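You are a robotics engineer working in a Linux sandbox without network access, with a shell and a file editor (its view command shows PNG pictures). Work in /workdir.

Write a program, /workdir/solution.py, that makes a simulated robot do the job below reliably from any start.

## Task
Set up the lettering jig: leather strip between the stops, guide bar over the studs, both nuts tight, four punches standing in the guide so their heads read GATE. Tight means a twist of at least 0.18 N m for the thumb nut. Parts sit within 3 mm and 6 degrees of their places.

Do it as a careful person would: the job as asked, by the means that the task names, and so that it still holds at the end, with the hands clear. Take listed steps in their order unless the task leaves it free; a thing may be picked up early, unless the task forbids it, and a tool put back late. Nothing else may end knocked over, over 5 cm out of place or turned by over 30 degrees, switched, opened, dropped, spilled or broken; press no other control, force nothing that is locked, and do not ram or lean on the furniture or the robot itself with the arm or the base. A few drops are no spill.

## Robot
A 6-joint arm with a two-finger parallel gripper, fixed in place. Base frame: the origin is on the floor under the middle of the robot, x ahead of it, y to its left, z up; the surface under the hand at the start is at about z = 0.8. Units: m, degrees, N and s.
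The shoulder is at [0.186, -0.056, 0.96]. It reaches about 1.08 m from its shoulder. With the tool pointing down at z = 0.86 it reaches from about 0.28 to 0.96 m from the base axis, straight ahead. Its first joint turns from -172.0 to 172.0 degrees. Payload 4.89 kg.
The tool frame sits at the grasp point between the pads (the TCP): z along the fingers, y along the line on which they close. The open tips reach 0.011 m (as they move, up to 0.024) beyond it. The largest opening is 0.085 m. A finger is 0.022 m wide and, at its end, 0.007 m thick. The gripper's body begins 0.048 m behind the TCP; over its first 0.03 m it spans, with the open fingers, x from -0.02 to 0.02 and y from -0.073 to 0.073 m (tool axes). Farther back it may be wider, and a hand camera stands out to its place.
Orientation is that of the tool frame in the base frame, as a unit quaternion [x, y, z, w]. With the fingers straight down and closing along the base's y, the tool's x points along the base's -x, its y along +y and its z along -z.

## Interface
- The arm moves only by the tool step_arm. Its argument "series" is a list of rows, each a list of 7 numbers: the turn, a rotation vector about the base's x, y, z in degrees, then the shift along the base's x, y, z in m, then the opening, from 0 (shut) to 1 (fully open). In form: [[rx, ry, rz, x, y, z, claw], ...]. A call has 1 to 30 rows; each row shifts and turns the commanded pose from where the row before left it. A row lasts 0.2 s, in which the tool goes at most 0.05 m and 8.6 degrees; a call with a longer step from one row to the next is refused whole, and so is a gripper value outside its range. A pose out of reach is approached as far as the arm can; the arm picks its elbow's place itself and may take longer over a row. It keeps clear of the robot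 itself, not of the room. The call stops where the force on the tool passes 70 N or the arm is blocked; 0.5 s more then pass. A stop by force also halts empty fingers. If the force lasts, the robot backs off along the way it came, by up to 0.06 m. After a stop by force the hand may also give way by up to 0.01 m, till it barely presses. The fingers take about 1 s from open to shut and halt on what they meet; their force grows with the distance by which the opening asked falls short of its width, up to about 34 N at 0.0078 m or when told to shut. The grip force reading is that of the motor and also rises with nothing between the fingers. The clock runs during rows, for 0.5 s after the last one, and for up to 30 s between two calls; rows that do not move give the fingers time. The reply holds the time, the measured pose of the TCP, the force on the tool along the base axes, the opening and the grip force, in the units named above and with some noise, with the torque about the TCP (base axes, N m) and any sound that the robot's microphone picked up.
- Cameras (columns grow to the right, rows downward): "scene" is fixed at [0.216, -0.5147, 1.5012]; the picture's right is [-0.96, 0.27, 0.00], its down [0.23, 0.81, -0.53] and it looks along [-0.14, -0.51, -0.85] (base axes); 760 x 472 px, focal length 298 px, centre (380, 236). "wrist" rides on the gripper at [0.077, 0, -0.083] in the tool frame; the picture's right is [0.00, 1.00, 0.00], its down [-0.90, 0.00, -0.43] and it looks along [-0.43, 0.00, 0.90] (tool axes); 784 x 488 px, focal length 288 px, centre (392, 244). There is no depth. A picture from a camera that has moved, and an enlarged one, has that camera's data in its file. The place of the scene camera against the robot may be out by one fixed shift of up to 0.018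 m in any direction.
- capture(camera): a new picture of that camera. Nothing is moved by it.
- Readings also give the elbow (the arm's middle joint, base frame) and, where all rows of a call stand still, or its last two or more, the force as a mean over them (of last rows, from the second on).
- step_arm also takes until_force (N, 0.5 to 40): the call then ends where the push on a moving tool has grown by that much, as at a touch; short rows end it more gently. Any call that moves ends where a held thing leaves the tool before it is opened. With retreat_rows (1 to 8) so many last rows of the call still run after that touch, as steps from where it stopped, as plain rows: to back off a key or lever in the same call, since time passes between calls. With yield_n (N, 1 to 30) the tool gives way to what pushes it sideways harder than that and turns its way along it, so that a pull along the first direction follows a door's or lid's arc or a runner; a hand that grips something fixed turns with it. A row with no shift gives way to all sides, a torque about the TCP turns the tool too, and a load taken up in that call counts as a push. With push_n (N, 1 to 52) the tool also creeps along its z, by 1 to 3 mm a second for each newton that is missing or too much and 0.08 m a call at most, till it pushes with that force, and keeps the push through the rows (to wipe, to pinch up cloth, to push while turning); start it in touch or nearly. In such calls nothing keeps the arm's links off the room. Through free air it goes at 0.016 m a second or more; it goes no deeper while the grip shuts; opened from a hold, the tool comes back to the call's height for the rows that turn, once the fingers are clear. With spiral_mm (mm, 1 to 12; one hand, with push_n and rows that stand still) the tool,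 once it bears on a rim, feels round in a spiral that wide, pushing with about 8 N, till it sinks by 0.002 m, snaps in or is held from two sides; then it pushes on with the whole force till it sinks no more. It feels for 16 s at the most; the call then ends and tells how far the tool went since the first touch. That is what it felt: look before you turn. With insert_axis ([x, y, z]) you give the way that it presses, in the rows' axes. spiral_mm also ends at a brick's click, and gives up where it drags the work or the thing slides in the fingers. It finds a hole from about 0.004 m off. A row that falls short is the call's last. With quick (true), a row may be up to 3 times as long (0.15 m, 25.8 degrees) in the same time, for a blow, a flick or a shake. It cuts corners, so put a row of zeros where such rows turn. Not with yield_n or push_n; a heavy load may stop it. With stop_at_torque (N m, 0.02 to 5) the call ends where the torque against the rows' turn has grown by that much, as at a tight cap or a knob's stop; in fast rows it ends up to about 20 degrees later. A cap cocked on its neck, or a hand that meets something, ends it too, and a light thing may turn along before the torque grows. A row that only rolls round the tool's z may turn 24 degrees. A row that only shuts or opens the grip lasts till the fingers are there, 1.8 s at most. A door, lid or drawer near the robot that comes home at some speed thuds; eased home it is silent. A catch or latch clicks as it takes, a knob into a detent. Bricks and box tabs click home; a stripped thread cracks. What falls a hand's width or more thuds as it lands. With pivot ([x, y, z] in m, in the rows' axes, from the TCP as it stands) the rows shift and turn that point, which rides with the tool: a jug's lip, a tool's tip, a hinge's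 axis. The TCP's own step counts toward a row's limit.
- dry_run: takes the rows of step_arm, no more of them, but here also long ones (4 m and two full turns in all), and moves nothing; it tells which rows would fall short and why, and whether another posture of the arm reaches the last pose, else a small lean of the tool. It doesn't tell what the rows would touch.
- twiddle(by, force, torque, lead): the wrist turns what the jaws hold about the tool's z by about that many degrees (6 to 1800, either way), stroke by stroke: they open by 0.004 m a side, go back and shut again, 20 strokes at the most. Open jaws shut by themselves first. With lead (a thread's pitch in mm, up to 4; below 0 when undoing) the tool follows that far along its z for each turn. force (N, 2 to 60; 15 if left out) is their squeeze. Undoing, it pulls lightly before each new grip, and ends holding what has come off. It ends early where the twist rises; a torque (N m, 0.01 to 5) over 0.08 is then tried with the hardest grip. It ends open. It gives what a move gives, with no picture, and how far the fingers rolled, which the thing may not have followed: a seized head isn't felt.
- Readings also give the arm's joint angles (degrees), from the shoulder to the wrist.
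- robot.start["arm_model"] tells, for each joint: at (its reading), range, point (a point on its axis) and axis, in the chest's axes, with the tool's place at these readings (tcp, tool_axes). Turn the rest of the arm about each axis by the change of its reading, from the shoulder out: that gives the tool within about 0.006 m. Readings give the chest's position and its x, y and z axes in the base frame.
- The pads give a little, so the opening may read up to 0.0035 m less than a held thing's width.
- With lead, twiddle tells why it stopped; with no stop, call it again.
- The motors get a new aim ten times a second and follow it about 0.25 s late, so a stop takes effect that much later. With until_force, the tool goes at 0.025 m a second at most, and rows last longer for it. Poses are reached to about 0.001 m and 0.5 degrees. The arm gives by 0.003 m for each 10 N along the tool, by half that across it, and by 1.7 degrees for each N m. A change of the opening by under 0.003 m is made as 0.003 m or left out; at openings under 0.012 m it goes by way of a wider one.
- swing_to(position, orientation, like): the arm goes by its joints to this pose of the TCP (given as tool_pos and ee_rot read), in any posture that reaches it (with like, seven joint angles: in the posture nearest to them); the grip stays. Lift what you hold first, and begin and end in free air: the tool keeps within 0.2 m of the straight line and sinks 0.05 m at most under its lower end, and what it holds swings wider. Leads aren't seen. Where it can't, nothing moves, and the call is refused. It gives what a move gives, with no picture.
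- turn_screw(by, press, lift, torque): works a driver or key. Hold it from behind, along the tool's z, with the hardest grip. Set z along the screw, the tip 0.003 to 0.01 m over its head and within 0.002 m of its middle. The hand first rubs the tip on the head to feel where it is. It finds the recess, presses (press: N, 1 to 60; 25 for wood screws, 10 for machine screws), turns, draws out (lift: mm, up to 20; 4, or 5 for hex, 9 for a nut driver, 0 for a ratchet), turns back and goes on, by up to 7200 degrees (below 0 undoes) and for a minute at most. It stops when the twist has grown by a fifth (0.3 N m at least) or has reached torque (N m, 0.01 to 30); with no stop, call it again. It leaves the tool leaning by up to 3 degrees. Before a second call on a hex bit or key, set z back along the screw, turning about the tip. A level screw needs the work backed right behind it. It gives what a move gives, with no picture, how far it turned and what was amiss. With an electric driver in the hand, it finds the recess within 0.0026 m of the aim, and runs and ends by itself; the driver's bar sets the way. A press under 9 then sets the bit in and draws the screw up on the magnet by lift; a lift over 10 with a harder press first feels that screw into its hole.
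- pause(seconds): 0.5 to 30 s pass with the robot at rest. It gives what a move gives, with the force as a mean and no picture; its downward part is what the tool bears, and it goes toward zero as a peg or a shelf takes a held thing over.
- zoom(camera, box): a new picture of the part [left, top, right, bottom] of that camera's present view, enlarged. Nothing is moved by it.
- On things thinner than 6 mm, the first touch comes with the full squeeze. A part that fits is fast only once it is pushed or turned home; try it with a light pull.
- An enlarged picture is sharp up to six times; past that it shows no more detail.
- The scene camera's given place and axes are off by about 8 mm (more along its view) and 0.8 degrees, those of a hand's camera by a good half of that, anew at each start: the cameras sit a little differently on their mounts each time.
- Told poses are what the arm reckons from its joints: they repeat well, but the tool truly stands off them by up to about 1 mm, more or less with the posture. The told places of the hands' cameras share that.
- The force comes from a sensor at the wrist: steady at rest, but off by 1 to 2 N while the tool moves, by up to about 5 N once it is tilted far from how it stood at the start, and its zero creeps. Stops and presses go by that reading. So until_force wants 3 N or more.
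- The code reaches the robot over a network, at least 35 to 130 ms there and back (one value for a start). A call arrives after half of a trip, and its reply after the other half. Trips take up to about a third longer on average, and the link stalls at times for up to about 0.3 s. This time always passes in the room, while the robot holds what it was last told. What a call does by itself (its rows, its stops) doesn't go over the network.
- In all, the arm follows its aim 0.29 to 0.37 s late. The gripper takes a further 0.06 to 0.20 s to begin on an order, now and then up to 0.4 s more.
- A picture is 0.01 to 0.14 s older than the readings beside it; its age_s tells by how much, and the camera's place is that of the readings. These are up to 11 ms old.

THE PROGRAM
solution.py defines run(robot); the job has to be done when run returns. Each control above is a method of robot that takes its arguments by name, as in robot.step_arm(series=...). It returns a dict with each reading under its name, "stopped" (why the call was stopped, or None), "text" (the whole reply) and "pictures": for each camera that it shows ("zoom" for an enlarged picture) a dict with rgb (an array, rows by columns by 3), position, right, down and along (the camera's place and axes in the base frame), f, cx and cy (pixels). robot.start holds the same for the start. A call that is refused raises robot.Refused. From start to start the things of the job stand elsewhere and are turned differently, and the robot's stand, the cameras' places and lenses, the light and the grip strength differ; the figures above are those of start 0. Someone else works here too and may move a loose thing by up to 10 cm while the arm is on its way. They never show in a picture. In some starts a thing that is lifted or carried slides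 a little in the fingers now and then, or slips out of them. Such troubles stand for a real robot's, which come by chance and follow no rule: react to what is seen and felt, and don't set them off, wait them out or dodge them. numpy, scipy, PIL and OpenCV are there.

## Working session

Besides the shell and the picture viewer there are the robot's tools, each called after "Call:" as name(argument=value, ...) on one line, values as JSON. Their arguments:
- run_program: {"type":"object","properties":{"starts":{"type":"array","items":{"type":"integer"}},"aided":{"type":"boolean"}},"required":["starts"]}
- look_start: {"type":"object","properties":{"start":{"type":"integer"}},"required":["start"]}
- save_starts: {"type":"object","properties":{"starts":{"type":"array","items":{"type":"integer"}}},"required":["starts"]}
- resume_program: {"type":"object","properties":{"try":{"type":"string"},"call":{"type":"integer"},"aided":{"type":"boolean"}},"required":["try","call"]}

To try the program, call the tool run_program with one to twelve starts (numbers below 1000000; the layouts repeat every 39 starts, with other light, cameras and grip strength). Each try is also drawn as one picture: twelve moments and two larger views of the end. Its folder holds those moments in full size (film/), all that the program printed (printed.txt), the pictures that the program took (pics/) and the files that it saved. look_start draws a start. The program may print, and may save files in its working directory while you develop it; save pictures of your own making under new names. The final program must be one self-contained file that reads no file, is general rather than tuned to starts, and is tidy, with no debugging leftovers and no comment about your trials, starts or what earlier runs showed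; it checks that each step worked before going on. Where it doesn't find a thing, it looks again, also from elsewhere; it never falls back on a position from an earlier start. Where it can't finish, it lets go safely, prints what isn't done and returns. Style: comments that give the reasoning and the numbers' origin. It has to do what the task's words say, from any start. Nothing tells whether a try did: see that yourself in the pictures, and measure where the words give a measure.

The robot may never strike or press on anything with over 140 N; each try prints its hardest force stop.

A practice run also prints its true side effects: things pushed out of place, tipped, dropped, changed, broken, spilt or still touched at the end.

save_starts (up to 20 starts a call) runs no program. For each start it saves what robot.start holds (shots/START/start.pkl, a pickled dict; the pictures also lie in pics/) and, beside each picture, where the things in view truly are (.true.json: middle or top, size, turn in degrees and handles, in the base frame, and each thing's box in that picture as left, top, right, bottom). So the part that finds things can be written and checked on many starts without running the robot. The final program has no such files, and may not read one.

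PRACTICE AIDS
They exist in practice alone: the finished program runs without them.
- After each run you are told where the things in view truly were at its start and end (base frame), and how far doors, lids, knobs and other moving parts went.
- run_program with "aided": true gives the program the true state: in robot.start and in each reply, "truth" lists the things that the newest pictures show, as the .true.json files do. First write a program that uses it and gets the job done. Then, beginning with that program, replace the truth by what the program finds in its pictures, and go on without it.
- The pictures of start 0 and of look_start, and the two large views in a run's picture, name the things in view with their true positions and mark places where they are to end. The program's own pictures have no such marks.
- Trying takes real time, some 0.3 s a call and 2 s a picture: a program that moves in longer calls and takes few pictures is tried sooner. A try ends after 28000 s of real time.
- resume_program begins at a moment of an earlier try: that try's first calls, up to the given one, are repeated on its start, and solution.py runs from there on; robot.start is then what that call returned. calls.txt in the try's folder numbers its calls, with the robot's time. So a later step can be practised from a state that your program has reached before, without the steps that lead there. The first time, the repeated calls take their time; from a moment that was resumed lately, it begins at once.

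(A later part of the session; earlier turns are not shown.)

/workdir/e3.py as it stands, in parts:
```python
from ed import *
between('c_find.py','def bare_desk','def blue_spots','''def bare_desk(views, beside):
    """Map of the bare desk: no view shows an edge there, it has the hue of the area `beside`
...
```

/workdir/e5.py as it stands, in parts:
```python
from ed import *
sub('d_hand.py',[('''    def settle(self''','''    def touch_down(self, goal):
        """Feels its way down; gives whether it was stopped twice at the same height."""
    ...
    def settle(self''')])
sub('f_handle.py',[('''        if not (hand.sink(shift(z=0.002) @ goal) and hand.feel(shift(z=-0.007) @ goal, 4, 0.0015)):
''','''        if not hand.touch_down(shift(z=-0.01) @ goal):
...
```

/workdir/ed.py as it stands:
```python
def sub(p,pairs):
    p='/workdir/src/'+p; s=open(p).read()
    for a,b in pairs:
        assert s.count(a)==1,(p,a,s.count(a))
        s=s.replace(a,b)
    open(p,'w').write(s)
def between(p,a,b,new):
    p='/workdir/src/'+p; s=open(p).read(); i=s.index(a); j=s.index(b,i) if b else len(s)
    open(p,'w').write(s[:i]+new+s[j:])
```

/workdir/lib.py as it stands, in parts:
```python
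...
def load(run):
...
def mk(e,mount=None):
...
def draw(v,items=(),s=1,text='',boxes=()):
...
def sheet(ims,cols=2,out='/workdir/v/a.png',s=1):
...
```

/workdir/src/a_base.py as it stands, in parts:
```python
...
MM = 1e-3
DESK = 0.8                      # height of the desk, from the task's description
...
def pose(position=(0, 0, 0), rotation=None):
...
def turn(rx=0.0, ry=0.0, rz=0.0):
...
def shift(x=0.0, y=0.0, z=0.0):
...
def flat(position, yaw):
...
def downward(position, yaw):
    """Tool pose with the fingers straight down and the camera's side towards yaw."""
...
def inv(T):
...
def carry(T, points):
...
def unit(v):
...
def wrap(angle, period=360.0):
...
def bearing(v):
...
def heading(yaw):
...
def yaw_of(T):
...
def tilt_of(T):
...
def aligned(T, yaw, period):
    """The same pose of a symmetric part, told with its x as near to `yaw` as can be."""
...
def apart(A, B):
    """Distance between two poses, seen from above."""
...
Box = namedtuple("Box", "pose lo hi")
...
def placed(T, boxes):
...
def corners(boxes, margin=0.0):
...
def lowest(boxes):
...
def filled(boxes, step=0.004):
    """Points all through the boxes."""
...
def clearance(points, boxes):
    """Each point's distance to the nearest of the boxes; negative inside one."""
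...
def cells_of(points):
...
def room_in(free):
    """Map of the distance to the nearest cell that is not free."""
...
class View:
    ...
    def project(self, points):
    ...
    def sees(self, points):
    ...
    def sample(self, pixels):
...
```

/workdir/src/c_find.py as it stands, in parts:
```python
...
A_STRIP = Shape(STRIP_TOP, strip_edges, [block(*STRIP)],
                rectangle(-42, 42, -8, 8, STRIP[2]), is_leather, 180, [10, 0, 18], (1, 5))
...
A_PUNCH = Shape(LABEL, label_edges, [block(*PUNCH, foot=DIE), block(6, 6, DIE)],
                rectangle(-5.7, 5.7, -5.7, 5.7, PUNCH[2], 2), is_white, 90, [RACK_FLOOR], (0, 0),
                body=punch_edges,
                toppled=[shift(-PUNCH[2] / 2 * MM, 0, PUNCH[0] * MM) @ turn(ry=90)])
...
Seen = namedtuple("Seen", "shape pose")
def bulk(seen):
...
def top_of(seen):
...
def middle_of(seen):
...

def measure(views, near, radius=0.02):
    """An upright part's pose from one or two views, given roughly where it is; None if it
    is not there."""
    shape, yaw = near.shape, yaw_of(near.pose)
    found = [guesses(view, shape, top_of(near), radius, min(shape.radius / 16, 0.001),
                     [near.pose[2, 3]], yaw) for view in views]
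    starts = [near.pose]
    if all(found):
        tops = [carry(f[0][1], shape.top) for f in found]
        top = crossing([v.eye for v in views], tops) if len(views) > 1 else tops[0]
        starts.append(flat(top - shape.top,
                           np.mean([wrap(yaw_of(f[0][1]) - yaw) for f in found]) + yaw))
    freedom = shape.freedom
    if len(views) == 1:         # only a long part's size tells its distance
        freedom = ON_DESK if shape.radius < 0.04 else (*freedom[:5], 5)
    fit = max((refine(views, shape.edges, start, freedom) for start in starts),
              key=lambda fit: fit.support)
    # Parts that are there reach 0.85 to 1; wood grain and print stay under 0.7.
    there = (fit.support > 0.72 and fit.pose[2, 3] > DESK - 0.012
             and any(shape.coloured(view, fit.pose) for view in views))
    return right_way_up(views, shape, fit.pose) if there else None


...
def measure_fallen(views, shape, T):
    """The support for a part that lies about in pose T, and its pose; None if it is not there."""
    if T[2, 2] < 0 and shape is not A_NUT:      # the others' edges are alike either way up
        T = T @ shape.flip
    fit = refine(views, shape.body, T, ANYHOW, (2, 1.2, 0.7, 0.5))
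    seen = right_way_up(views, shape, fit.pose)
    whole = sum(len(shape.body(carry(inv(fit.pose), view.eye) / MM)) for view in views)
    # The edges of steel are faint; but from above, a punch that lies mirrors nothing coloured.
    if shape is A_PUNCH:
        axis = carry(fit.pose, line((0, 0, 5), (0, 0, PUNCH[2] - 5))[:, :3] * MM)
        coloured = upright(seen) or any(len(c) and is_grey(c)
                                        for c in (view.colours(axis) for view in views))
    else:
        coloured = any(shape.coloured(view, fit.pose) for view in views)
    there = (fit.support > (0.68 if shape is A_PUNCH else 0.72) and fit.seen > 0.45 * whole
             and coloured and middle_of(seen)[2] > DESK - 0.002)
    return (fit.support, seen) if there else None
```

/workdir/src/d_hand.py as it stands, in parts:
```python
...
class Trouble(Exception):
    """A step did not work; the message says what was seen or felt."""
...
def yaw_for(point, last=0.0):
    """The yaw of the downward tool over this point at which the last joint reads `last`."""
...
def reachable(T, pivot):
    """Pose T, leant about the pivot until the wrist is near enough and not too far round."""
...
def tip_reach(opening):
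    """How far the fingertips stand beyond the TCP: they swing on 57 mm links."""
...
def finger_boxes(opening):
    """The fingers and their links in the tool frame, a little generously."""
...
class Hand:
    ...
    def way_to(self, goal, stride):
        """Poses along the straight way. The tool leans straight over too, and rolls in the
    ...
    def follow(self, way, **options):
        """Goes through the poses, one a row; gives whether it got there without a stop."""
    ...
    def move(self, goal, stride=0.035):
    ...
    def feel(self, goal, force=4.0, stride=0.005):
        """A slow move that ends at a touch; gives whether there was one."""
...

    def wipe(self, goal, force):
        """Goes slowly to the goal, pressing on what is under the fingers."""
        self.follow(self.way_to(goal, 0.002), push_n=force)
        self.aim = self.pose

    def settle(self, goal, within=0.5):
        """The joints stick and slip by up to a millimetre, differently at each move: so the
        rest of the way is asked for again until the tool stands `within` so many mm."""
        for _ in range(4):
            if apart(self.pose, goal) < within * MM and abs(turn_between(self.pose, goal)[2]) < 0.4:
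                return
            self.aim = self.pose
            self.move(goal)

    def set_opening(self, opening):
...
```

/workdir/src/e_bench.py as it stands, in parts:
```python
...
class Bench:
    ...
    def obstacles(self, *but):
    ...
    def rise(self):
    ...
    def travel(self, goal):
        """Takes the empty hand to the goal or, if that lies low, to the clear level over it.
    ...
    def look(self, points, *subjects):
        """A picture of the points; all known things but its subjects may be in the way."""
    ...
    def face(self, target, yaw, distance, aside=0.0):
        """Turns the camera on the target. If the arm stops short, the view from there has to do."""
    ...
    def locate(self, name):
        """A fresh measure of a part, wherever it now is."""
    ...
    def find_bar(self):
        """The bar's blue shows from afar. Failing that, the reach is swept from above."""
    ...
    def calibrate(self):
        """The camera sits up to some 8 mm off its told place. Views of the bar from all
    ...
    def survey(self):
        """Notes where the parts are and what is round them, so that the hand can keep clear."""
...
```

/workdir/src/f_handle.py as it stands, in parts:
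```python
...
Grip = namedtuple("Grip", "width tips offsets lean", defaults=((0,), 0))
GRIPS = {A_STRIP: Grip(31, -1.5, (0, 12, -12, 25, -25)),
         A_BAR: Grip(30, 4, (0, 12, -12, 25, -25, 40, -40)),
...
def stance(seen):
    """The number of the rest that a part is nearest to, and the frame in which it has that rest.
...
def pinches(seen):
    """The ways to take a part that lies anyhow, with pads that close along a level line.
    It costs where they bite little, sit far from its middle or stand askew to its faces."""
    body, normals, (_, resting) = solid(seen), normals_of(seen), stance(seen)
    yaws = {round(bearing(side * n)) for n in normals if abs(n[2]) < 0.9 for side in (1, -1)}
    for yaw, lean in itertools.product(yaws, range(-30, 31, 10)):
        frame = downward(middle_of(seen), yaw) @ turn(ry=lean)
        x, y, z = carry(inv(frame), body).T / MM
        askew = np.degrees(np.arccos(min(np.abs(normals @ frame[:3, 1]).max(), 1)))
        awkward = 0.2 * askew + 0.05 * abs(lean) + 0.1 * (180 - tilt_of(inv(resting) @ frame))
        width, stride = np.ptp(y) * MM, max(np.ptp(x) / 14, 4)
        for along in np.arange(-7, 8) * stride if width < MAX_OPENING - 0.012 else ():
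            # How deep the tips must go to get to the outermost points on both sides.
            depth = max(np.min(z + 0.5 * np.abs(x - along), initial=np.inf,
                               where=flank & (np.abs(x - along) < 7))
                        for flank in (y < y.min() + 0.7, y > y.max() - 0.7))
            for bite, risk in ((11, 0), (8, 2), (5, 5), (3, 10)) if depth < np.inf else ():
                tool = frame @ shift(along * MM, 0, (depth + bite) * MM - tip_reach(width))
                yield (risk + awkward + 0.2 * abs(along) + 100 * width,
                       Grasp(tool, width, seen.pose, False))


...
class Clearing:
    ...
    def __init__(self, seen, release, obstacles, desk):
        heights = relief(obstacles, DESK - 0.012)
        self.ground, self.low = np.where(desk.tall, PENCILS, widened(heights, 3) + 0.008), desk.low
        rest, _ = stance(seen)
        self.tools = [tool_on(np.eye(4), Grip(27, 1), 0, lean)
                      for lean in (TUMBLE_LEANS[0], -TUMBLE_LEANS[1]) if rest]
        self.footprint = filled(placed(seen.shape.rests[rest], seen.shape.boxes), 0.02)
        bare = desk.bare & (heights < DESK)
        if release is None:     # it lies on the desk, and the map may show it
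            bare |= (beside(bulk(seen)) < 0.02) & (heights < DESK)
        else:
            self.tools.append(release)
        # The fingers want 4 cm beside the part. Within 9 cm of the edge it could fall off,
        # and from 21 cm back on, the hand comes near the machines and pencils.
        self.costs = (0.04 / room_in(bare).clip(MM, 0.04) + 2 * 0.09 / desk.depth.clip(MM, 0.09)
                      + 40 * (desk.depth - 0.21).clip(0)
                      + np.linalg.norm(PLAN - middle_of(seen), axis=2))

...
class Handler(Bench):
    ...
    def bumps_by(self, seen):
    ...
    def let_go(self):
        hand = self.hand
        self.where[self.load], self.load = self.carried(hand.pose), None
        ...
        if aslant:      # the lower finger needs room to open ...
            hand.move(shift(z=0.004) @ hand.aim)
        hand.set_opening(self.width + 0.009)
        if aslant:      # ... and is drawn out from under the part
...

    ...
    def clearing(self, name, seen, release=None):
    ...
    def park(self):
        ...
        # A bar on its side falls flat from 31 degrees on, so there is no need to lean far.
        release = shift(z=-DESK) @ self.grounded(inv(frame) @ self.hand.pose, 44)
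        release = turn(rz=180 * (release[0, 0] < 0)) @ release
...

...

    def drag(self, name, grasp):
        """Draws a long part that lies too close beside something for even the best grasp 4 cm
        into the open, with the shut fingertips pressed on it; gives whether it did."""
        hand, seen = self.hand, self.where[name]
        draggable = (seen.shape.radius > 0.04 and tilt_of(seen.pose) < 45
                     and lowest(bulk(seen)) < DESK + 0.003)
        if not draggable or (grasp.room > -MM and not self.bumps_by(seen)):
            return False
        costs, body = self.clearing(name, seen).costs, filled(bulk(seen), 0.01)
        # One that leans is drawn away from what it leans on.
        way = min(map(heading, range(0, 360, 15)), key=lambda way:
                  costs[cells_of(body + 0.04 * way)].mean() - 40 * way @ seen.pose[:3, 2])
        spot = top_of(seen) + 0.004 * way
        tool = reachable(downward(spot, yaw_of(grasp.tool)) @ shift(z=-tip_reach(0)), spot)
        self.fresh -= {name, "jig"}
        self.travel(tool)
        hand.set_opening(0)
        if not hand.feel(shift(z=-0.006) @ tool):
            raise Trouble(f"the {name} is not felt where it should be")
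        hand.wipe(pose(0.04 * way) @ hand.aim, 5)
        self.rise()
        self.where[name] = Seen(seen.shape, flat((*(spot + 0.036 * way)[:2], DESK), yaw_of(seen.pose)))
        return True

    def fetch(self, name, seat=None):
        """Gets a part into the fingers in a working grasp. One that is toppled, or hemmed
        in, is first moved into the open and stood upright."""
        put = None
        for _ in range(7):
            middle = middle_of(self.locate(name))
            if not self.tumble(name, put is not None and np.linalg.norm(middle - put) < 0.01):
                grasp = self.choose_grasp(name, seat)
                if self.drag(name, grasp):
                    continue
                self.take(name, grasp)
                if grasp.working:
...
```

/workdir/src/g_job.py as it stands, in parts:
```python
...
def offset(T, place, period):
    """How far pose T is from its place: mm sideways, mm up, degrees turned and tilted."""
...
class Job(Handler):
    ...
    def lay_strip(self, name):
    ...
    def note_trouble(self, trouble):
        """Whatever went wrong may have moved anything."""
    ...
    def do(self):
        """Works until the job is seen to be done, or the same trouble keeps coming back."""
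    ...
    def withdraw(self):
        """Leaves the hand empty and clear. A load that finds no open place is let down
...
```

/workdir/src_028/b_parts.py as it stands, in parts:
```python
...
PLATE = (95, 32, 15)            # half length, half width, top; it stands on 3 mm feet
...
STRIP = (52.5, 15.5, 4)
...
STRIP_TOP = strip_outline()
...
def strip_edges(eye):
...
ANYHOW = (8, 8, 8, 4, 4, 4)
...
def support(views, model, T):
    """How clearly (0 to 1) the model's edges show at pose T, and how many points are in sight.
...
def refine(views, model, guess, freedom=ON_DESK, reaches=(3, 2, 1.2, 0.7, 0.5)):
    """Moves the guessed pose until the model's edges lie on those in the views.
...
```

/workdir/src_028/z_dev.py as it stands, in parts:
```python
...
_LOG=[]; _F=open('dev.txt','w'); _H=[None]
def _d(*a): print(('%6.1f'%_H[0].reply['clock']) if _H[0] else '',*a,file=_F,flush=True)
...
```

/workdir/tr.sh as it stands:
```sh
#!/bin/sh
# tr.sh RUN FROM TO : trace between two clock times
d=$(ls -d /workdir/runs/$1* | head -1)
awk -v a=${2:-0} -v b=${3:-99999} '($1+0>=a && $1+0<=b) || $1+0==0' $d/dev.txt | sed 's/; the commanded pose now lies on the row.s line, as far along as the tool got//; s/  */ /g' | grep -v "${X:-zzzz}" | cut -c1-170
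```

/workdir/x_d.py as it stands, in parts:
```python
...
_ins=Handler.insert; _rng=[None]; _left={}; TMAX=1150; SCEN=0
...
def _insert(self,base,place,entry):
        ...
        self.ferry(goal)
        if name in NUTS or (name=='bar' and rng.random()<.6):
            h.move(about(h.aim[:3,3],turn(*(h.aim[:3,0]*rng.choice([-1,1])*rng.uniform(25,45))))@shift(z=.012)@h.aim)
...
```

```bash
cd /workdir && cat > /tmp/e.py <<'P'
from ed import *
sub('c_find.py',[
('''def measure(views, near, radius=0.02):''','''def is_clear(views, shape, fit):
    """Whether the edges bear a fit out. Parts that are there reach 0.85 to 1, wood grain and
    print stay under 0.7. The edges of steel are fainter, and those of the strip on the shaded
    desk may be fainter still; but it is redder than the wood all round."""
    if shape is A_STRIP and 0.55 < fit.support <= 0.72:
        outward, redder = 1.5 * np.cross(STRIP_TOP[:, 3:], [0, 0, 1]), []
        for view in views:
            within, without = (carry(fit.pose, (STRIP_TOP[:, :3] + s * outward) * MM) for s in (-1, 2))
            ratio = (view.sample(view.project(within)) + 8) / (view.sample(view.project(without)) + 8)
            redder += list((ratio[:, 0] > 1.04 * ratio[:, 1])[view.sees(within)])
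        return np.mean(redder) > 0.85
    return fit.support > (0.68 if shape is A_PUNCH and len(views) > 2 else 0.72)


def measure(views, near, radius=0.02):'''),
('''    # Parts that are there reach 0.85 to 1; wood grain and print stay under 0.7.
    there = (fit.support > 0.72 and''','''    if shape is A_STRIP and len(views) > 1:     # it may lean sideways on something
        leaning = max((refine(views, shape.edges, fit.pose @ turn(rx=a), ANYHOW) for a in (-25, 25)),
                      key=lambda fit: fit.support)
        fit = leaning if leaning.support > fit.support + 0.05 else fit
    there = (is_clear(views, shape, fit) and'''),
('''(fit.support > (0.68 if shape is A_PUNCH else 0.72) and fit.seen''','''(is_clear(views, shape, fit) and fit.seen'''),
])
between('f_handle.py','    def drag(self','    def fetch(self','''    def drag(self, name, grasp):
        """Draws the strip into the open under the shut fingertips, if it lies on the desk too
        close beside something for even the best grasp; gives whether it did."""
        hand, seen = self.hand, self.where[name]
        hemmed = grasp.room < -MM or self.bumps_by(seen)
        if not (hemmed and seen.shape is A_STRIP and stance(seen)[0] == 0
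                and tilt_of(seen.pose) < 45 and lowest(bulk(seen)) < DESK + 0.003):
            return False
        spot, T = top_of(seen), flat((*seen.pose[:2, 3], DESK), yaw_of(seen.pose))
        room, body = self.clearing(name, seen).room, filled(bulk(seen), 0.008)
        near = self.obstacles(name)

        def cost(way):
            passed = np.vstack([body + share * way for share in np.linspace(0.2, 1, 5)])
            end = cells_of(spot + way)
            return (0.2 * np.linalg.norm(way) - min(room[end], 0.06) - min(self.desk.depth[end], 0.09)
                    - 10 * min(clearance(passed, near).min(), 0)
                    - 0.1 * unit(way) @ seen.pose[:3, 2])       # away from what it leans on

        way = min((length * heading(a) for length in np.arange(0.03, 0.15, 0.02)
                   for a in yaw_of(T) + np.arange(0, 360, 10)), key=cost)
        tool = reachable(downward(spot, yaw_of(grasp.tool)) @ shift(z=-tip_reach(0)), spot)
        self.fresh -= {name, "jig"}
        self.travel(tool)
        hand.set_opening(0)
        if not hand.feel(shift(z=DESK - 0.004 - spot[2]) @ tool):
            raise Trouble(f"the {name} is not felt where it should be")
        # Friction holds a leaning strip against a pull sideways; rubbed lengthwise, it sinks flat.
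        rub = 0.012 * T[:3, 0]
        hand.wipe([rub, -2 * rub, 2 * rub, -rub] * (tilt_of(seen.pose) > 8) + [way], 4)
        self.rise()
        self.where[name] = Seen(A_STRIP, pose(way) @ T)
        return True

''')
sub('f_handle.py',[(' and stance(seen)[0] == 0\n                and','\n                and'),
('''        self.costs = (0.04 / room_in(bare).clip(MM, 0.04)''','''        self.room = room_in(bare)
        self.costs = (0.04 / self.room.clip(MM, 0.04)'''),
('round(bearing(side * n))','round(bearing(side * n), 1)'),
('''            hand.move(shift(z=0.004) @ hand.aim)
''','''            tips = lowest(placed(hand.pose, finger_boxes(self.width + 0.009)[::3]))
            hand.move(shift(z=np.clip(DESK + MM - tips, 0, 0.004)) @ hand.aim)
'''),
('self.hand.pose, 44)','self.hand.pose, 48)')])
between('d_hand.py','    def wipe(self','    def settle(self','''    def wipe(self, strokes, force):
        """Makes these level strokes, pressing on what is under the fingers."""
        for stroke in strokes:
            if not self.follow(self.way_to(pose(stroke) @ self.aim, 0.003), push_n=force):
                raise Trouble(f"the arm was stopped ({self.stopped})")
            self.aim = self.pose

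''')
P
python3 /tmp/e.py; cat > t49.py <<'P'
from lib import *
from collections import Counter
c=Counter()
for d in sorted(glob.glob('runs/02[89]*')):
    L,T0=pickle.load(open(d+'/log.pkl','rb')); groups={}
    for i,e in enumerate(L):
        fs=[f for f in e['fits'] if f[0]=='strip_edges']
        if fs and e['tag']=='look_round': groups.setdefault(fs[0][2].tobytes(),[]).append((i,fs[0]))
    for g in groups.values():
        t=[t for t in L[g[-1][0]]['truth'] if t['name']=='leather strip']
        if len(g)!=2 or not t: continue
        t=t[0]; views=[]
        for i,f in g: v=mk(L[i]); v.blockers=[Box(*b) for b in f[4]]; views.append(v)
        s=measure(views,Seen(A_STRIP,g[0][1][1]))
        if s is None: k='none' if t['tilt']>8 else 'none flat'
        else:
            err=np.linalg.norm((middle_of(s)-t['centre'])); tl=abs(tilt_of(s.pose)-t['tilt']); k='ok' if err<.003 and tl<4 else 'BAD'
            if k=='ok' and t['tilt']>8: k='ok lean'
            if k=='BAD': print(d[-11:],g[0][0],'%.1f'%(err*1e3),'%.0f'%tilt_of(s.pose),t['tilt'],'%.2f'%support(views,strip_edges,s.pose)[0])
        c[k]+=1
print(c)
P
python3 t49.py
```

```text
/028_start9 25 0.4 1 6 0.98
029_start24 54 0.7 0 180 0.81
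029_start24 64 1.1 0 180 0.89
029_start24 74 0.3 1 180 0.84
029_start24 81 0.8 0 180 0.77
029_start24 83 0.8 1 180 0.70
029_start24 107 1.0 0 180 0.71
029_start24 154 1.1 0 180 0.71
029_start24 234 0.8 1 180 0.72
029_start24 244 0.2 0 180 0.86
029_start24 252 1.0 1 180 0.86
029_start24 257 0.2 2 178 0.98
/029_start4 78 1.5 0 180 0.84
/029_start4 118 0.7 1 180 0.81
/029_start4 155 0.6 2 172 0.97
/029_start4 160 0.6 1 180 0.98
029_start44 47 1.3 0 180 0.84
029_start44 87 1.3 1 180 0.81
029_start44 91 1.0 0 180 0.78
029_start44 93 1.2 0 180 0.79
029_start44 112 1.0 0 180 0.80
029_start44 119 1.4 0 180 0.75
029_start44 124 1.4 0 180 0.97
029_start44 138 1.5 0 180 0.97
029_start44 150 0.8 0 180 0.96
029_start44 165 1.1 0 180 0.97
029_start56 37 0.9 1 180 0.82
029_start56 88 0.7 1 180 0.84
029_start56 109 0.8 19 162 0.91
029_start56 127 0.9 19 162 0.86
029_start56 137 0.9 1 180 0.95
029_start56 143 0.7 1 180 0.95
029_start56 184 0.7 1 180 0.95
029_start56 200 0.6 1 180 0.93
/029_start9 162 0.4 1 6 0.97
Counter({'ok': 100, 'BAD': 35, 'none': 21, 'ok lean': 6, 'none flat': 6})
```

```bash
cd /workdir && python3 - <<'P'
from lib import *
L,_=load('029_start44'); ims=[]
idx=[i for i,e in enumerate(L) if e['tag']=='look_round' and any(f[0]=='strip_edges' for f in e['fits'])]
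for i in (idx[0],124): ims.append(draw(mk(L[i]),text=str(i)+str([t['tilt'] for t in L[i]['truth'] if t['name']=='leather strip'])))
for r in ('029_start29','029_start56','029_start12'):
    L,_=load(r); b=[(i,[t['tilt'] for t in e['truth'] if t['name']=='guide bar']) for i,e in enumerate(L) if e['tag']=='look_round' and any(f[0]=='bar_edges' for f in e['fits'])]
    up=[i for i,t in b if t and t[0]<2]; dn=[i for i,t in b if t and t[0]>178]
    if dn and len(ims)<4: ims+=[draw(mk(L[i]),text=str(i)) for i in (up[0],dn[-1])]
sheet(ims,2,s=.75)
P
```

```text
(no output)
```

View /workdir/v/a.png

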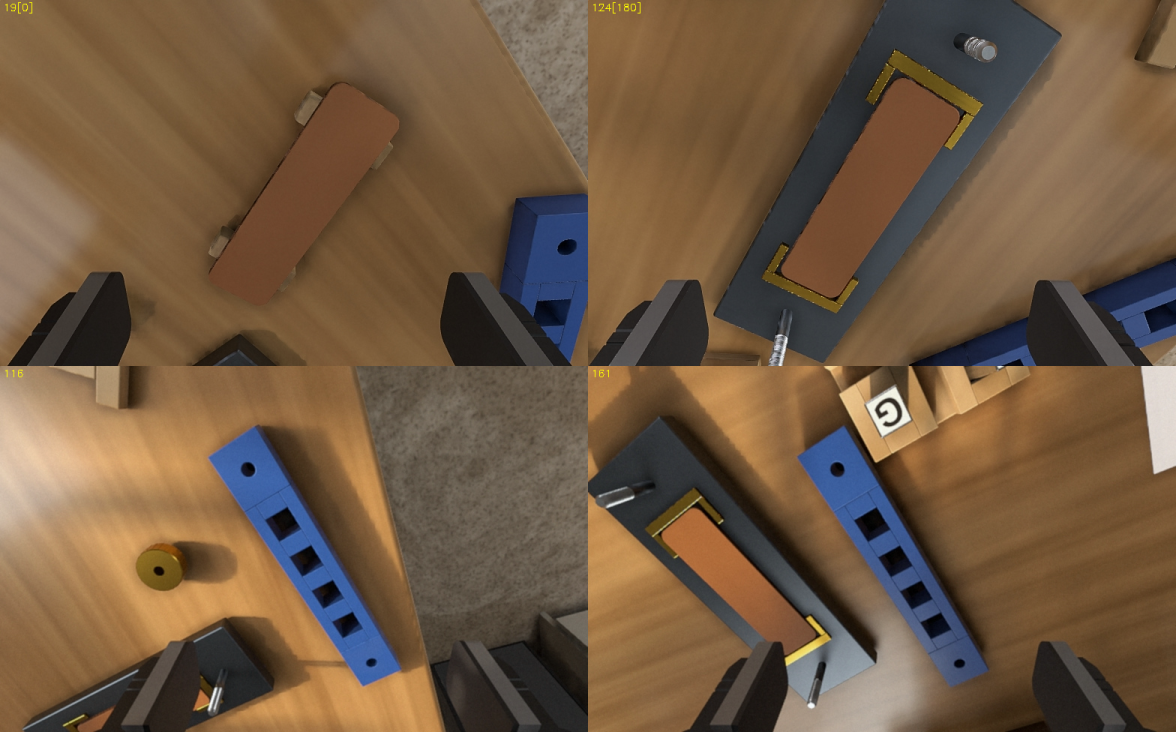

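```bash
cd /workdir && X='letter' ./tr.sh 029_start9 510 575 | cut -c1-150 | tail -16; X='letter' ./tr.sh 029_start9 780 860 | cut -c1-150 | tail -22;  X='letter' ./tr.sh 028_start9 40 130 | cut -c1-150; python3 - <<'P'
from lib import *
for r in('029_start9','028_start9'):
  L,_=load(r); last=None
  for i,e in enumerate(L):
    s=[(t['centre'],t['yaw'],t['tilt']) for t in e['truth'] if t['name']=='leather strip']
    if s and s!=last and s[0][0][2]>.815: print(r,i,s); last=s
P
```

```text
 510.9 push: ngles: [-66.6, 50.0, 0.0, 64.6, 114.7, 90.0, -53.7] elbow: [0.196, -0.2959, 1.2329] joints allow a turn about the tool's z of: [220.0, -1
 519.0 meas [109, 110] A_STRIP OK [499.8 -650.4 799.7 y167.4 t0.1] s0.84 300 d13.1
 531.1 took strip [ 0. -0. 0. 0.3 -0. -24.1] w30.8 [-65.76 -53.16 135.39] 31+12 l0 T0 
 535.2 held 111 [ 0. -0.2 0.2 0.5 -0.4 -23.8] [0.96] 0.96
 535.2 refit [111] jig_edges [ 0. 0. -0. -0.6 0.3 0. ] s0.93 200
 538.6 hover [ 0.1 -0.2 -0. -0. -0.1 -6.6]
 540.6 stop: r5: touch [503.3 -576.3 838.6 y166.8 t179.8] [0.7, 0.1, 0.3] w30.8
 540.6 lowered True gap -0.6 [-0. 0. 0.1 -0.2 -0.2 0.6]
 540.6 > let_go [503.0 -575.8 814.8 y167.0 t0.0]
 549.2 meas [112, 113] A_JIG OK [503.4 -575.3 799.6 y-12.9 t0.0] s0.91 632 d0.6
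 553.4 meas [114, 115] A_STRIP OK [503.0 -575.6 814.6 y167.0 t0.1] s0.98 300 d0.2
 553.4 offset [ 0.44 -0.42 0.08 0.14]
 553.4 == lay_bar bar
 558.0 meas [116, 117] A_BAR OK [570.4 -454.5 799.7 y-51.3 t0.1] s0.98 728 d0.2
 569.0 took bar [ -0. -0. -180. -0.2 -0. -28. ] w29.9 [-52.99 -1.64 236.36] 30+12 l0 T0 
 574.9 DROP bar
 797.8 > park [416.6 -603.6 812.6 y-18.0 t11.3]
 797.8 > set_down [552.0 -488.0 800.0 y-15.0 t0.0] [416.6 -603.6 812.6 y-18.0 t11.3]
 803.0 held 159 [ 0.1 -0. 179.9 0.1 -0.3 -28.6] [0.96] 0.96
 808.0 stop: r16: touch [552.1 -489.1 829.0 y164.8 t179.8] [-0.4, 0.4, -0.8] w29.9
 809.3 stop: r3: touch [552.1 -489.1 829.0 y164.8 t179.8] [0.0, -0.1, -1.2] w29.9
 809.3 > let_go [552.2 -488.8 800.4 y-15.3 t0.3]
 817.9 meas [160, 161] A_JIG OK [503.4 -575.3 800.0 y-12.9 t0.0] s0.91 632 d0.2
 822.0 meas [162, 163] A_STRIP OK [502.8 -576.4 816.1 y166.9 t1.4] s0.98 300 d0.6
 822.0 offset [1.23 1.09 0.2 1.38]
 822.0 == lay_bar bar
 826.7 meas [164, 165] A_BAR OK [553.1 -488.9 799.5 y-15.1 t0.4] s0.98 728 d0.9
 836.4 took bar [ -0. 0. -180. 0.4 -0. -27.7] w29.9 [-55.88 -40.78 225.41] 30+12 l0 T0 
 841.0 held 166 [ -1.1 0. -179.9 0.8 -0.3 -27. ] [0.95] 0.95
 841.0 refit [166] jig_edges [ 0. 0. -0. -0.2 -0.1 0. ] s0.96 82
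 844.4 hover [ -0. -0.2 -0.2 0.1 -0.3 -37.5]
 848.0 stop: r15: touch [504.6 -575.9 860.2 y167.1 t179.5] [0.1, -0.2, -1.4] w29.9
 849.5 stop: r5: touch [504.5 -575.9 860.2 y167.3 t179.5] [0.1, 0.0, 0.0] w29.9
 854.4 stop: r5: it sank and bears again, or is held from two sides [503.1 -576.4 847.2 y167.1 t176.9] [0.3, 1.0, 0.5] w29.9
 854.4 push: e the first touch: [-0.0017, -0.0004, -0.0126] chest position: [-0.0, 0.0001, 0.96] chest axes: [[1.0, 0.0, 0.0], [0.0, 1.0, 0.0], [0.0, 
 854.4 lowered True gap 1.2 [ 0.2 -3.9 -0.2 1.1 -0.6 -1.2]
 854.4 > let_go [503.8 -576.3 820.2 y-12.8 t3.9]
 857.1 == DONE test
 40.4 meas [18, 19] A_JIG OK [503.6 -575.5 799.8 y-12.9 t0.0] s0.92 632 d0.0
 40.4 == lay_strip strip
 47.2 meas [20, 21] A_STRIP OK [381.5 -439.1 808.9 y54.9 t0.4] s0.87 300 d1.5
 58.0 took strip [ 0. -0. 0. 0.3 0. -22.8] w30.8 [-68.05 57.08 374.75] 31+12 l0 T0 
 65.1 held 22 [ 0. 0.1 0.2 0.3 -0.6 -21.7] [0.96] 0.96
 65.1 refit [22] jig_edges [ 0. 0. -0. -0.4 -0.1 0. ] s0.93 198
 69.8 hover [ 0.2 0.4 -0.1 0.1 -0.4 -6.2]
 71.1 stop: r4: touch [502.8 -576.6 840.3 y166.6 t179.4] [-0.1, 0.3, 0.9] w30.8
 71.1 lowered True gap 3.8 [ 0.2 0.4 0.3 0.5 -0.5 -3.8]
 71.1 > let_go [502.5 -576.0 818.6 y166.8 t0.5]
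 79.7 meas [23, 24] A_JIG OK [503.3 -575.3 800.4 y-12.9 t0.0] s0.91 632 d0.2
 84.0 meas [25, 26] A_STRIP OK [503.1 -576.5 816.1 y166.8 t1.5] s0.98 300 d0.8
 84.0 offset [1.14 0.67 0.25 1.45]
 84.0 == lay_bar bar
 88.8 meas [27, 28] A_BAR OK [570.4 -454.5 799.7 y-51.4 t0.1] s0.98 728 d0.3
 99.5 took bar [ 0. -0. -180. 0.2 -0. -28. ] w29.9 [-52.99 -1.64 236.38] 30+12 l0 T0 
 104.6 held 29 [ 0.2 0.2 -179.8 0.7 -0.5 -27.6] [0.95] 0.95
 104.6 refit [29] jig_edges [ 0. 0. 0. -0.2 -0.2 0. ] s0.96 82
 105.7 hover [ -0.1 -0.1 -0.2 -0. 0.4 -36.8]
 110.6 stop: r21: touch [503.5 -576.5 849.2 y167.1 t179.5] [1.0, 0.0, -1.5] w29.9
 110.6 lowered True gap 2.2 [ 0.1 -0.4 -0.2 0. -0.3 -2.2]
 110.6 > let_go [503.1 -575.8 821.6 y-12.7 t0.4]
 119.3 meas [30, 31] A_JIG OK [503.4 -575.5 799.6 y-13.0 t0.0] s0.90 411 d0.3
 123.5 meas [32, 33] A_BAR OK [503.8 -575.8 819.5 y-13.2 t0.5] s0.96 659 d0.7
 123.5 offset [0.57 0.83 0.23 0.45]
 123.5 == start_nut first nut
 129.1 meas [34, 35] A_NUT OK [351.3 -593.5 800.2 y3.4 t0.8] s0.94 212 d0.4
029_start9 111 [([0.503, -0.575, 0.826], -13.0, 0)]
029_start9 112 [([0.503, -0.576, 0.817], -13.0, 0)]
029_start9 149 [([0.503, -0.576, 0.818], -13.0, 6)]
028_start9 22 [([0.504, -0.575, 0.826], -13.0, 0)]
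028_start9 23 [([0.503, -0.576, 0.818], -13.0, 6)]
028_start9 30 [([0.503, -0.576, 0.817], -13.0, 0)]
```

```bash
cd /workdir && cat > t50.py <<'P'
from lib import *
rows=[]
for d in sorted(glob.glob('runs/02[789]*')):
    L,T0=pickle.load(open(d+'/log.pkl','rb')); groups={}; jig=None
    for i,e in enumerate(L):
        js=[f for f in e['fits'] if f[0]=='jig_edges' and e['tag']=='look_round']
        if js: jig=max(js,key=lambda f:f[3])[2]
        fs=[f for f in e['fits'] if f[0]=='strip_edges']
        if fs and e['tag']=='look_round': groups.setdefault(fs[0][2].tobytes(),[]).append((i,fs[0],jig))
    for g in groups.values():
        f,jig=g[0][1:]
        if len(g)!=2 or jig is None or apart(f[2],jig)>.005 or f[3]<.72: continue
        t=[t['tilt'] for t in L[g[-1][0]]['truth'] or [] if t['name']=='leather strip']
        views=[]
        for i,f,_ in g: v=mk(L[i]); v.blockers=[Box(*b) for b in f[4]]; views.append(v)
        fit=refine(views,strip_edges,f[2],(5,5,5,10,10,8))
        place=flat((*jig[:2,3],DESK+.015),yaw_of(jig)); o=carry(inv(place)@fit.pose,STRIP_TOP[:,:3]*MM)/MM
        r=np.r_[offset(fit.pose,place,180),np.abs(o[:,:2]).max(0)-STRIP[:2],o[:,2].max()-4]
        if t and 1<t[0]<179 or r[3]>1.5: print(d[-11:],g[0][0],t,r)
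        else: rows.append(r)
print(len(rows)); print(np.percentile(rows,[0,50,90,100],axis=0))
P
python3 t50.py
```

```text
027_start54 24 [] [0.44 0.61 0.28 6.68 0.35 0.82 2.75]
027_start57 24 [] [ 0.58 -0.36  0.02  5.01  0.6   0.36  1.14]
027_start59 24 [] [ 0.8  -0.44  0.44  1.53  0.73  0.81  0.29]
027_start60 24 [] [0.99 1.49 0.2  2.29 0.74 0.55 3.6 ]
027_start61 24 [] [ 0.78 -0.04  0.1   2.57  0.65  0.36  0.82]
028_start12 24 [0] [ 0.52 -0.04  0.36  2.72  0.25  0.55  1.19]
028_start24 24 [0] [ 0.64 -0.13  0.03  1.61  0.58  0.42  0.34]
028_start24 141 [0] [ 0.7  -0.36  0.15  4.15  0.72  0.22  0.91]
028_start24 168 [0] [0.42 0.43 0.22 5.82 0.41 0.58 2.42]
028_start44 24 [0] [0.64 0.01 0.11 1.57 0.62 0.4  0.53]
028_start56 36 [0] [0.4  0.78 0.38 4.84 0.44 0.47 2.11]
/028_start9 25 [6] [1.02 1.66 0.26 8.23 0.15 0.47 3.97]
029_start12 128 [] [0.62 0.11 0.84 2.4  0.75 0.64 1.01]
029_start12 144 [0] [0.45 0.19 0.92 2.86 0.59 0.94 1.15]
029_start12 167 [0] [0.32 0.33 0.9  2.96 0.47 0.85 1.45]
029_start24 257 [178] [1.28 1.92 0.27 2.27 1.09 0.49 4.03]
029_start29 212 [0] [ 0.66 -0.27  0.42  1.88  0.63  0.77  0.3 ]
029_start44 124 [180] [ 0.66 -0.18  0.18  2.41  0.23  0.92  0.51]
029_start56 137 [180] [0.32 0.91 0.26 5.26 0.22 0.77 2.57]
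029_start56 143 [180] [0.38 0.63 0.24 4.21 0.37 0.66 2.26]
029_start56 184 [180] [0.23 0.69 0.41 4.84 0.07 0.8  2.57]
029_start56 200 [180] [0.42 0.51 0.33 3.95 0.36 0.76 1.62]
029_start56 249 [] [0.18 0.52 0.33 5.14 0.14 0.68 2.  ]
/029_start9 145 [] [ 0.49 -0.35  0.13  4.12  0.22  0.22  0.82]
/029_start9 162 [6] [1.16 1.66 0.25 8.21 0.56 0.47 3.97]
24
[[ 0.17 -0.43  0.    0.1   0.03  0.04 -0.34]
 [ 0.59 -0.13  0.11  0.84  0.36  0.46  0.48]
 [ 1.17  0.3   0.26  1.29  0.9   0.97  1.03]
 [ 1.34  0.37  0.3   1.46  1.14  1.22  1.41]]
```

```bash
cd /workdir && python3 - <<'P'
from lib import *
ims=[]
for r,i0 in (('029_start56',137),('028_start9',25)):
    L,_=load(r); views=[]
    for i in (i0,i0+1):
        f=[f for f in L[i]['fits'] if f[0]=='strip_edges'][0]; v=mk(L[i]); v.blockers=[Box(*b) for b in f[4]]; views.append(v)
    fit=refine(views,strip_edges,f[2],(5,5,5,10,10,8))
    for v in views:
        im=draw(v,[(lambda e:strip_edges(e)[::2],fit.pose)],2); p=v.project(corners(bulk(Seen(A_STRIP,fit.pose)),.003))*2; a,b=p.min(0).astype(int).clip(0),p.max(0).astype(int)
        ims.append((255*(im[a[1]:b[1],a[0]:b[0]]/255)**.7).astype(np.uint8))
sheet(ims,2,s=.9)
P
```

```text
(no output)
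```

View /workdir/v/a.png

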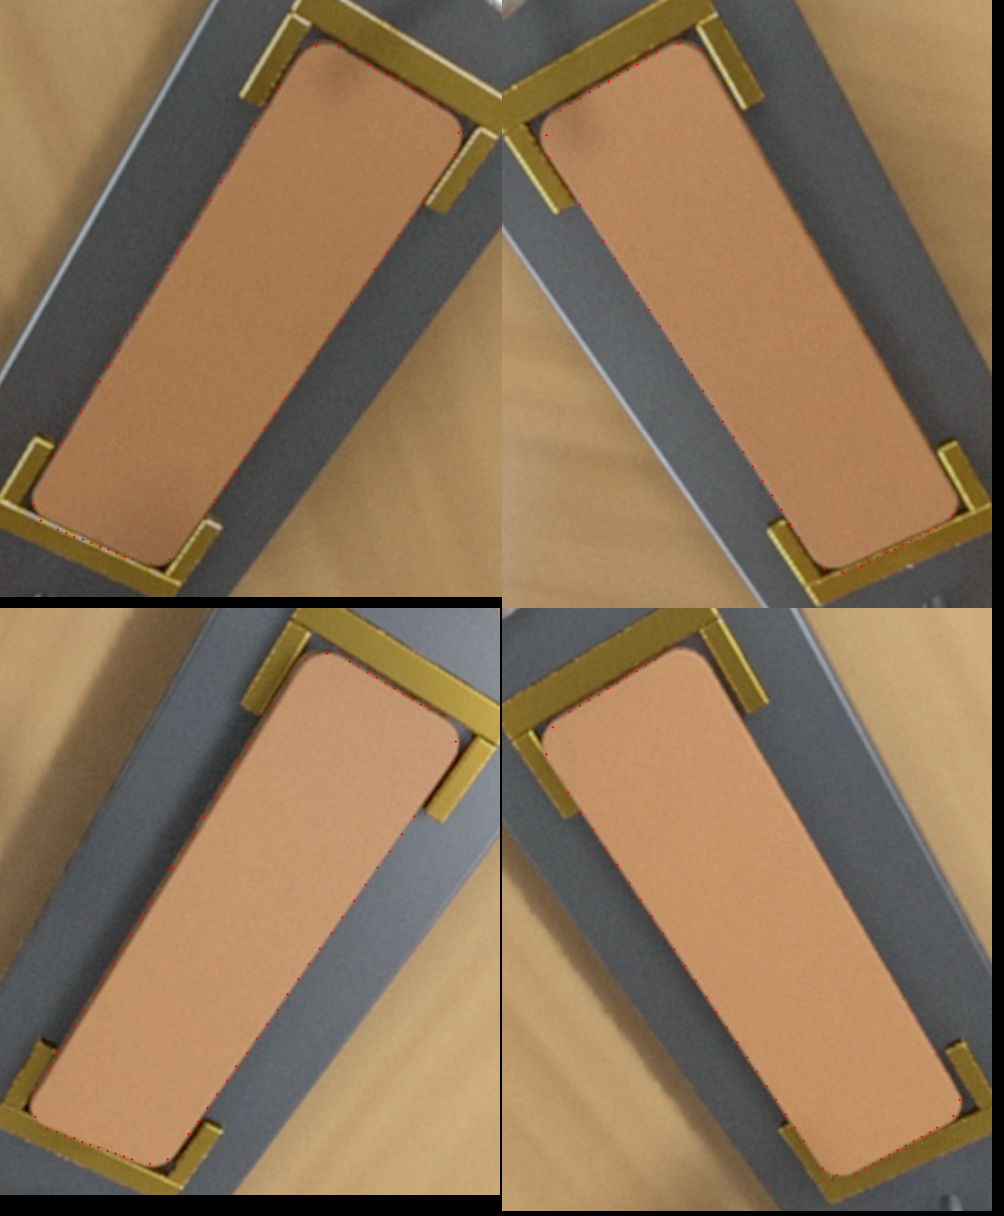

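```bash
cd /workdir && cat > /tmp/e.py <<'P'
from ed import *
sub('f_handle.py',[('Grip(31, -1.5,','Grip(31, -0.5,')])
P
python3 /tmp/e.py; cat > x_e.py <<'P'

def _run(robot):
    job=Job(robot); job.find_bar(); job.calibrate(); job.survey()
    for dy in (0,2.3,0,-2.3):
        try:
            job.locate('jig'); job.fetch('strip'); _ins(job,'jig',shift(0,dy*MM,PLATE[2]*MM),.0032)
            s=job.locate('strip'); job.locate('jig'); yaw=yaw_of(aligned(s.pose,yaw_for(top_of(s)),180))
            for a in (-75,75):
                y=yaw_for(top_of(s))+np.clip(wrap(yaw+a-yaw_for(top_of(s))),-160,160)
                job.face(top_of(s)+.05*heading(y),y,.18); job.look(corners(bulk(s),.018),'strip','jig'); _LOG[-1]['side']=(s.pose,job.where['jig'].pose)
        except Trouble as t: job.note_trouble(t)
    _rng[0]=np.random.default_rng(int(job.hand.wide.f*7)); _left.update(strip=4,bar=2)
    try:
        try: job.lay_strip('strip')
        except Trouble as t: job.note_trouble(t)
        job.do()
    except _Over: _d('== DONE test')
    job.withdraw()
P
sed -i "s/name=='bar' and rng.random()<.6/name=='bar' and rng.random()<.9/" x_d.py; ./build.sh x_d.py x_e.py; grep "A_JIG OK" runs/029_start44/dev.txt | awk '{print $1,$7,$8,$10}' | tr '\n' ' '
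```

```text
2367 solution.py
25.7 -657.7 800.2 t0.0] 44.7 [400.8 -657.8 y-4.0 109.2 [400.8 -657.8 y-4.0 255.8 [400.9 -657.7 y-4.0 314.3 [400.9 -657.7 y-4.0 482.5 [401.2 -657.7 y-4.0 565.9 [400.9 -657.7 y-4.0 676.3 [400.8 -657.6 y-4.0 731.4 [400.8 -657.9 y-4.0 798.8 [401.0 -657.6 y-4.0 857.1 [399.6 -670.8 y0.9 917.6 [399.6 -670.9 y1.0 961.1 [399.6 -670.7 y0.9 
```

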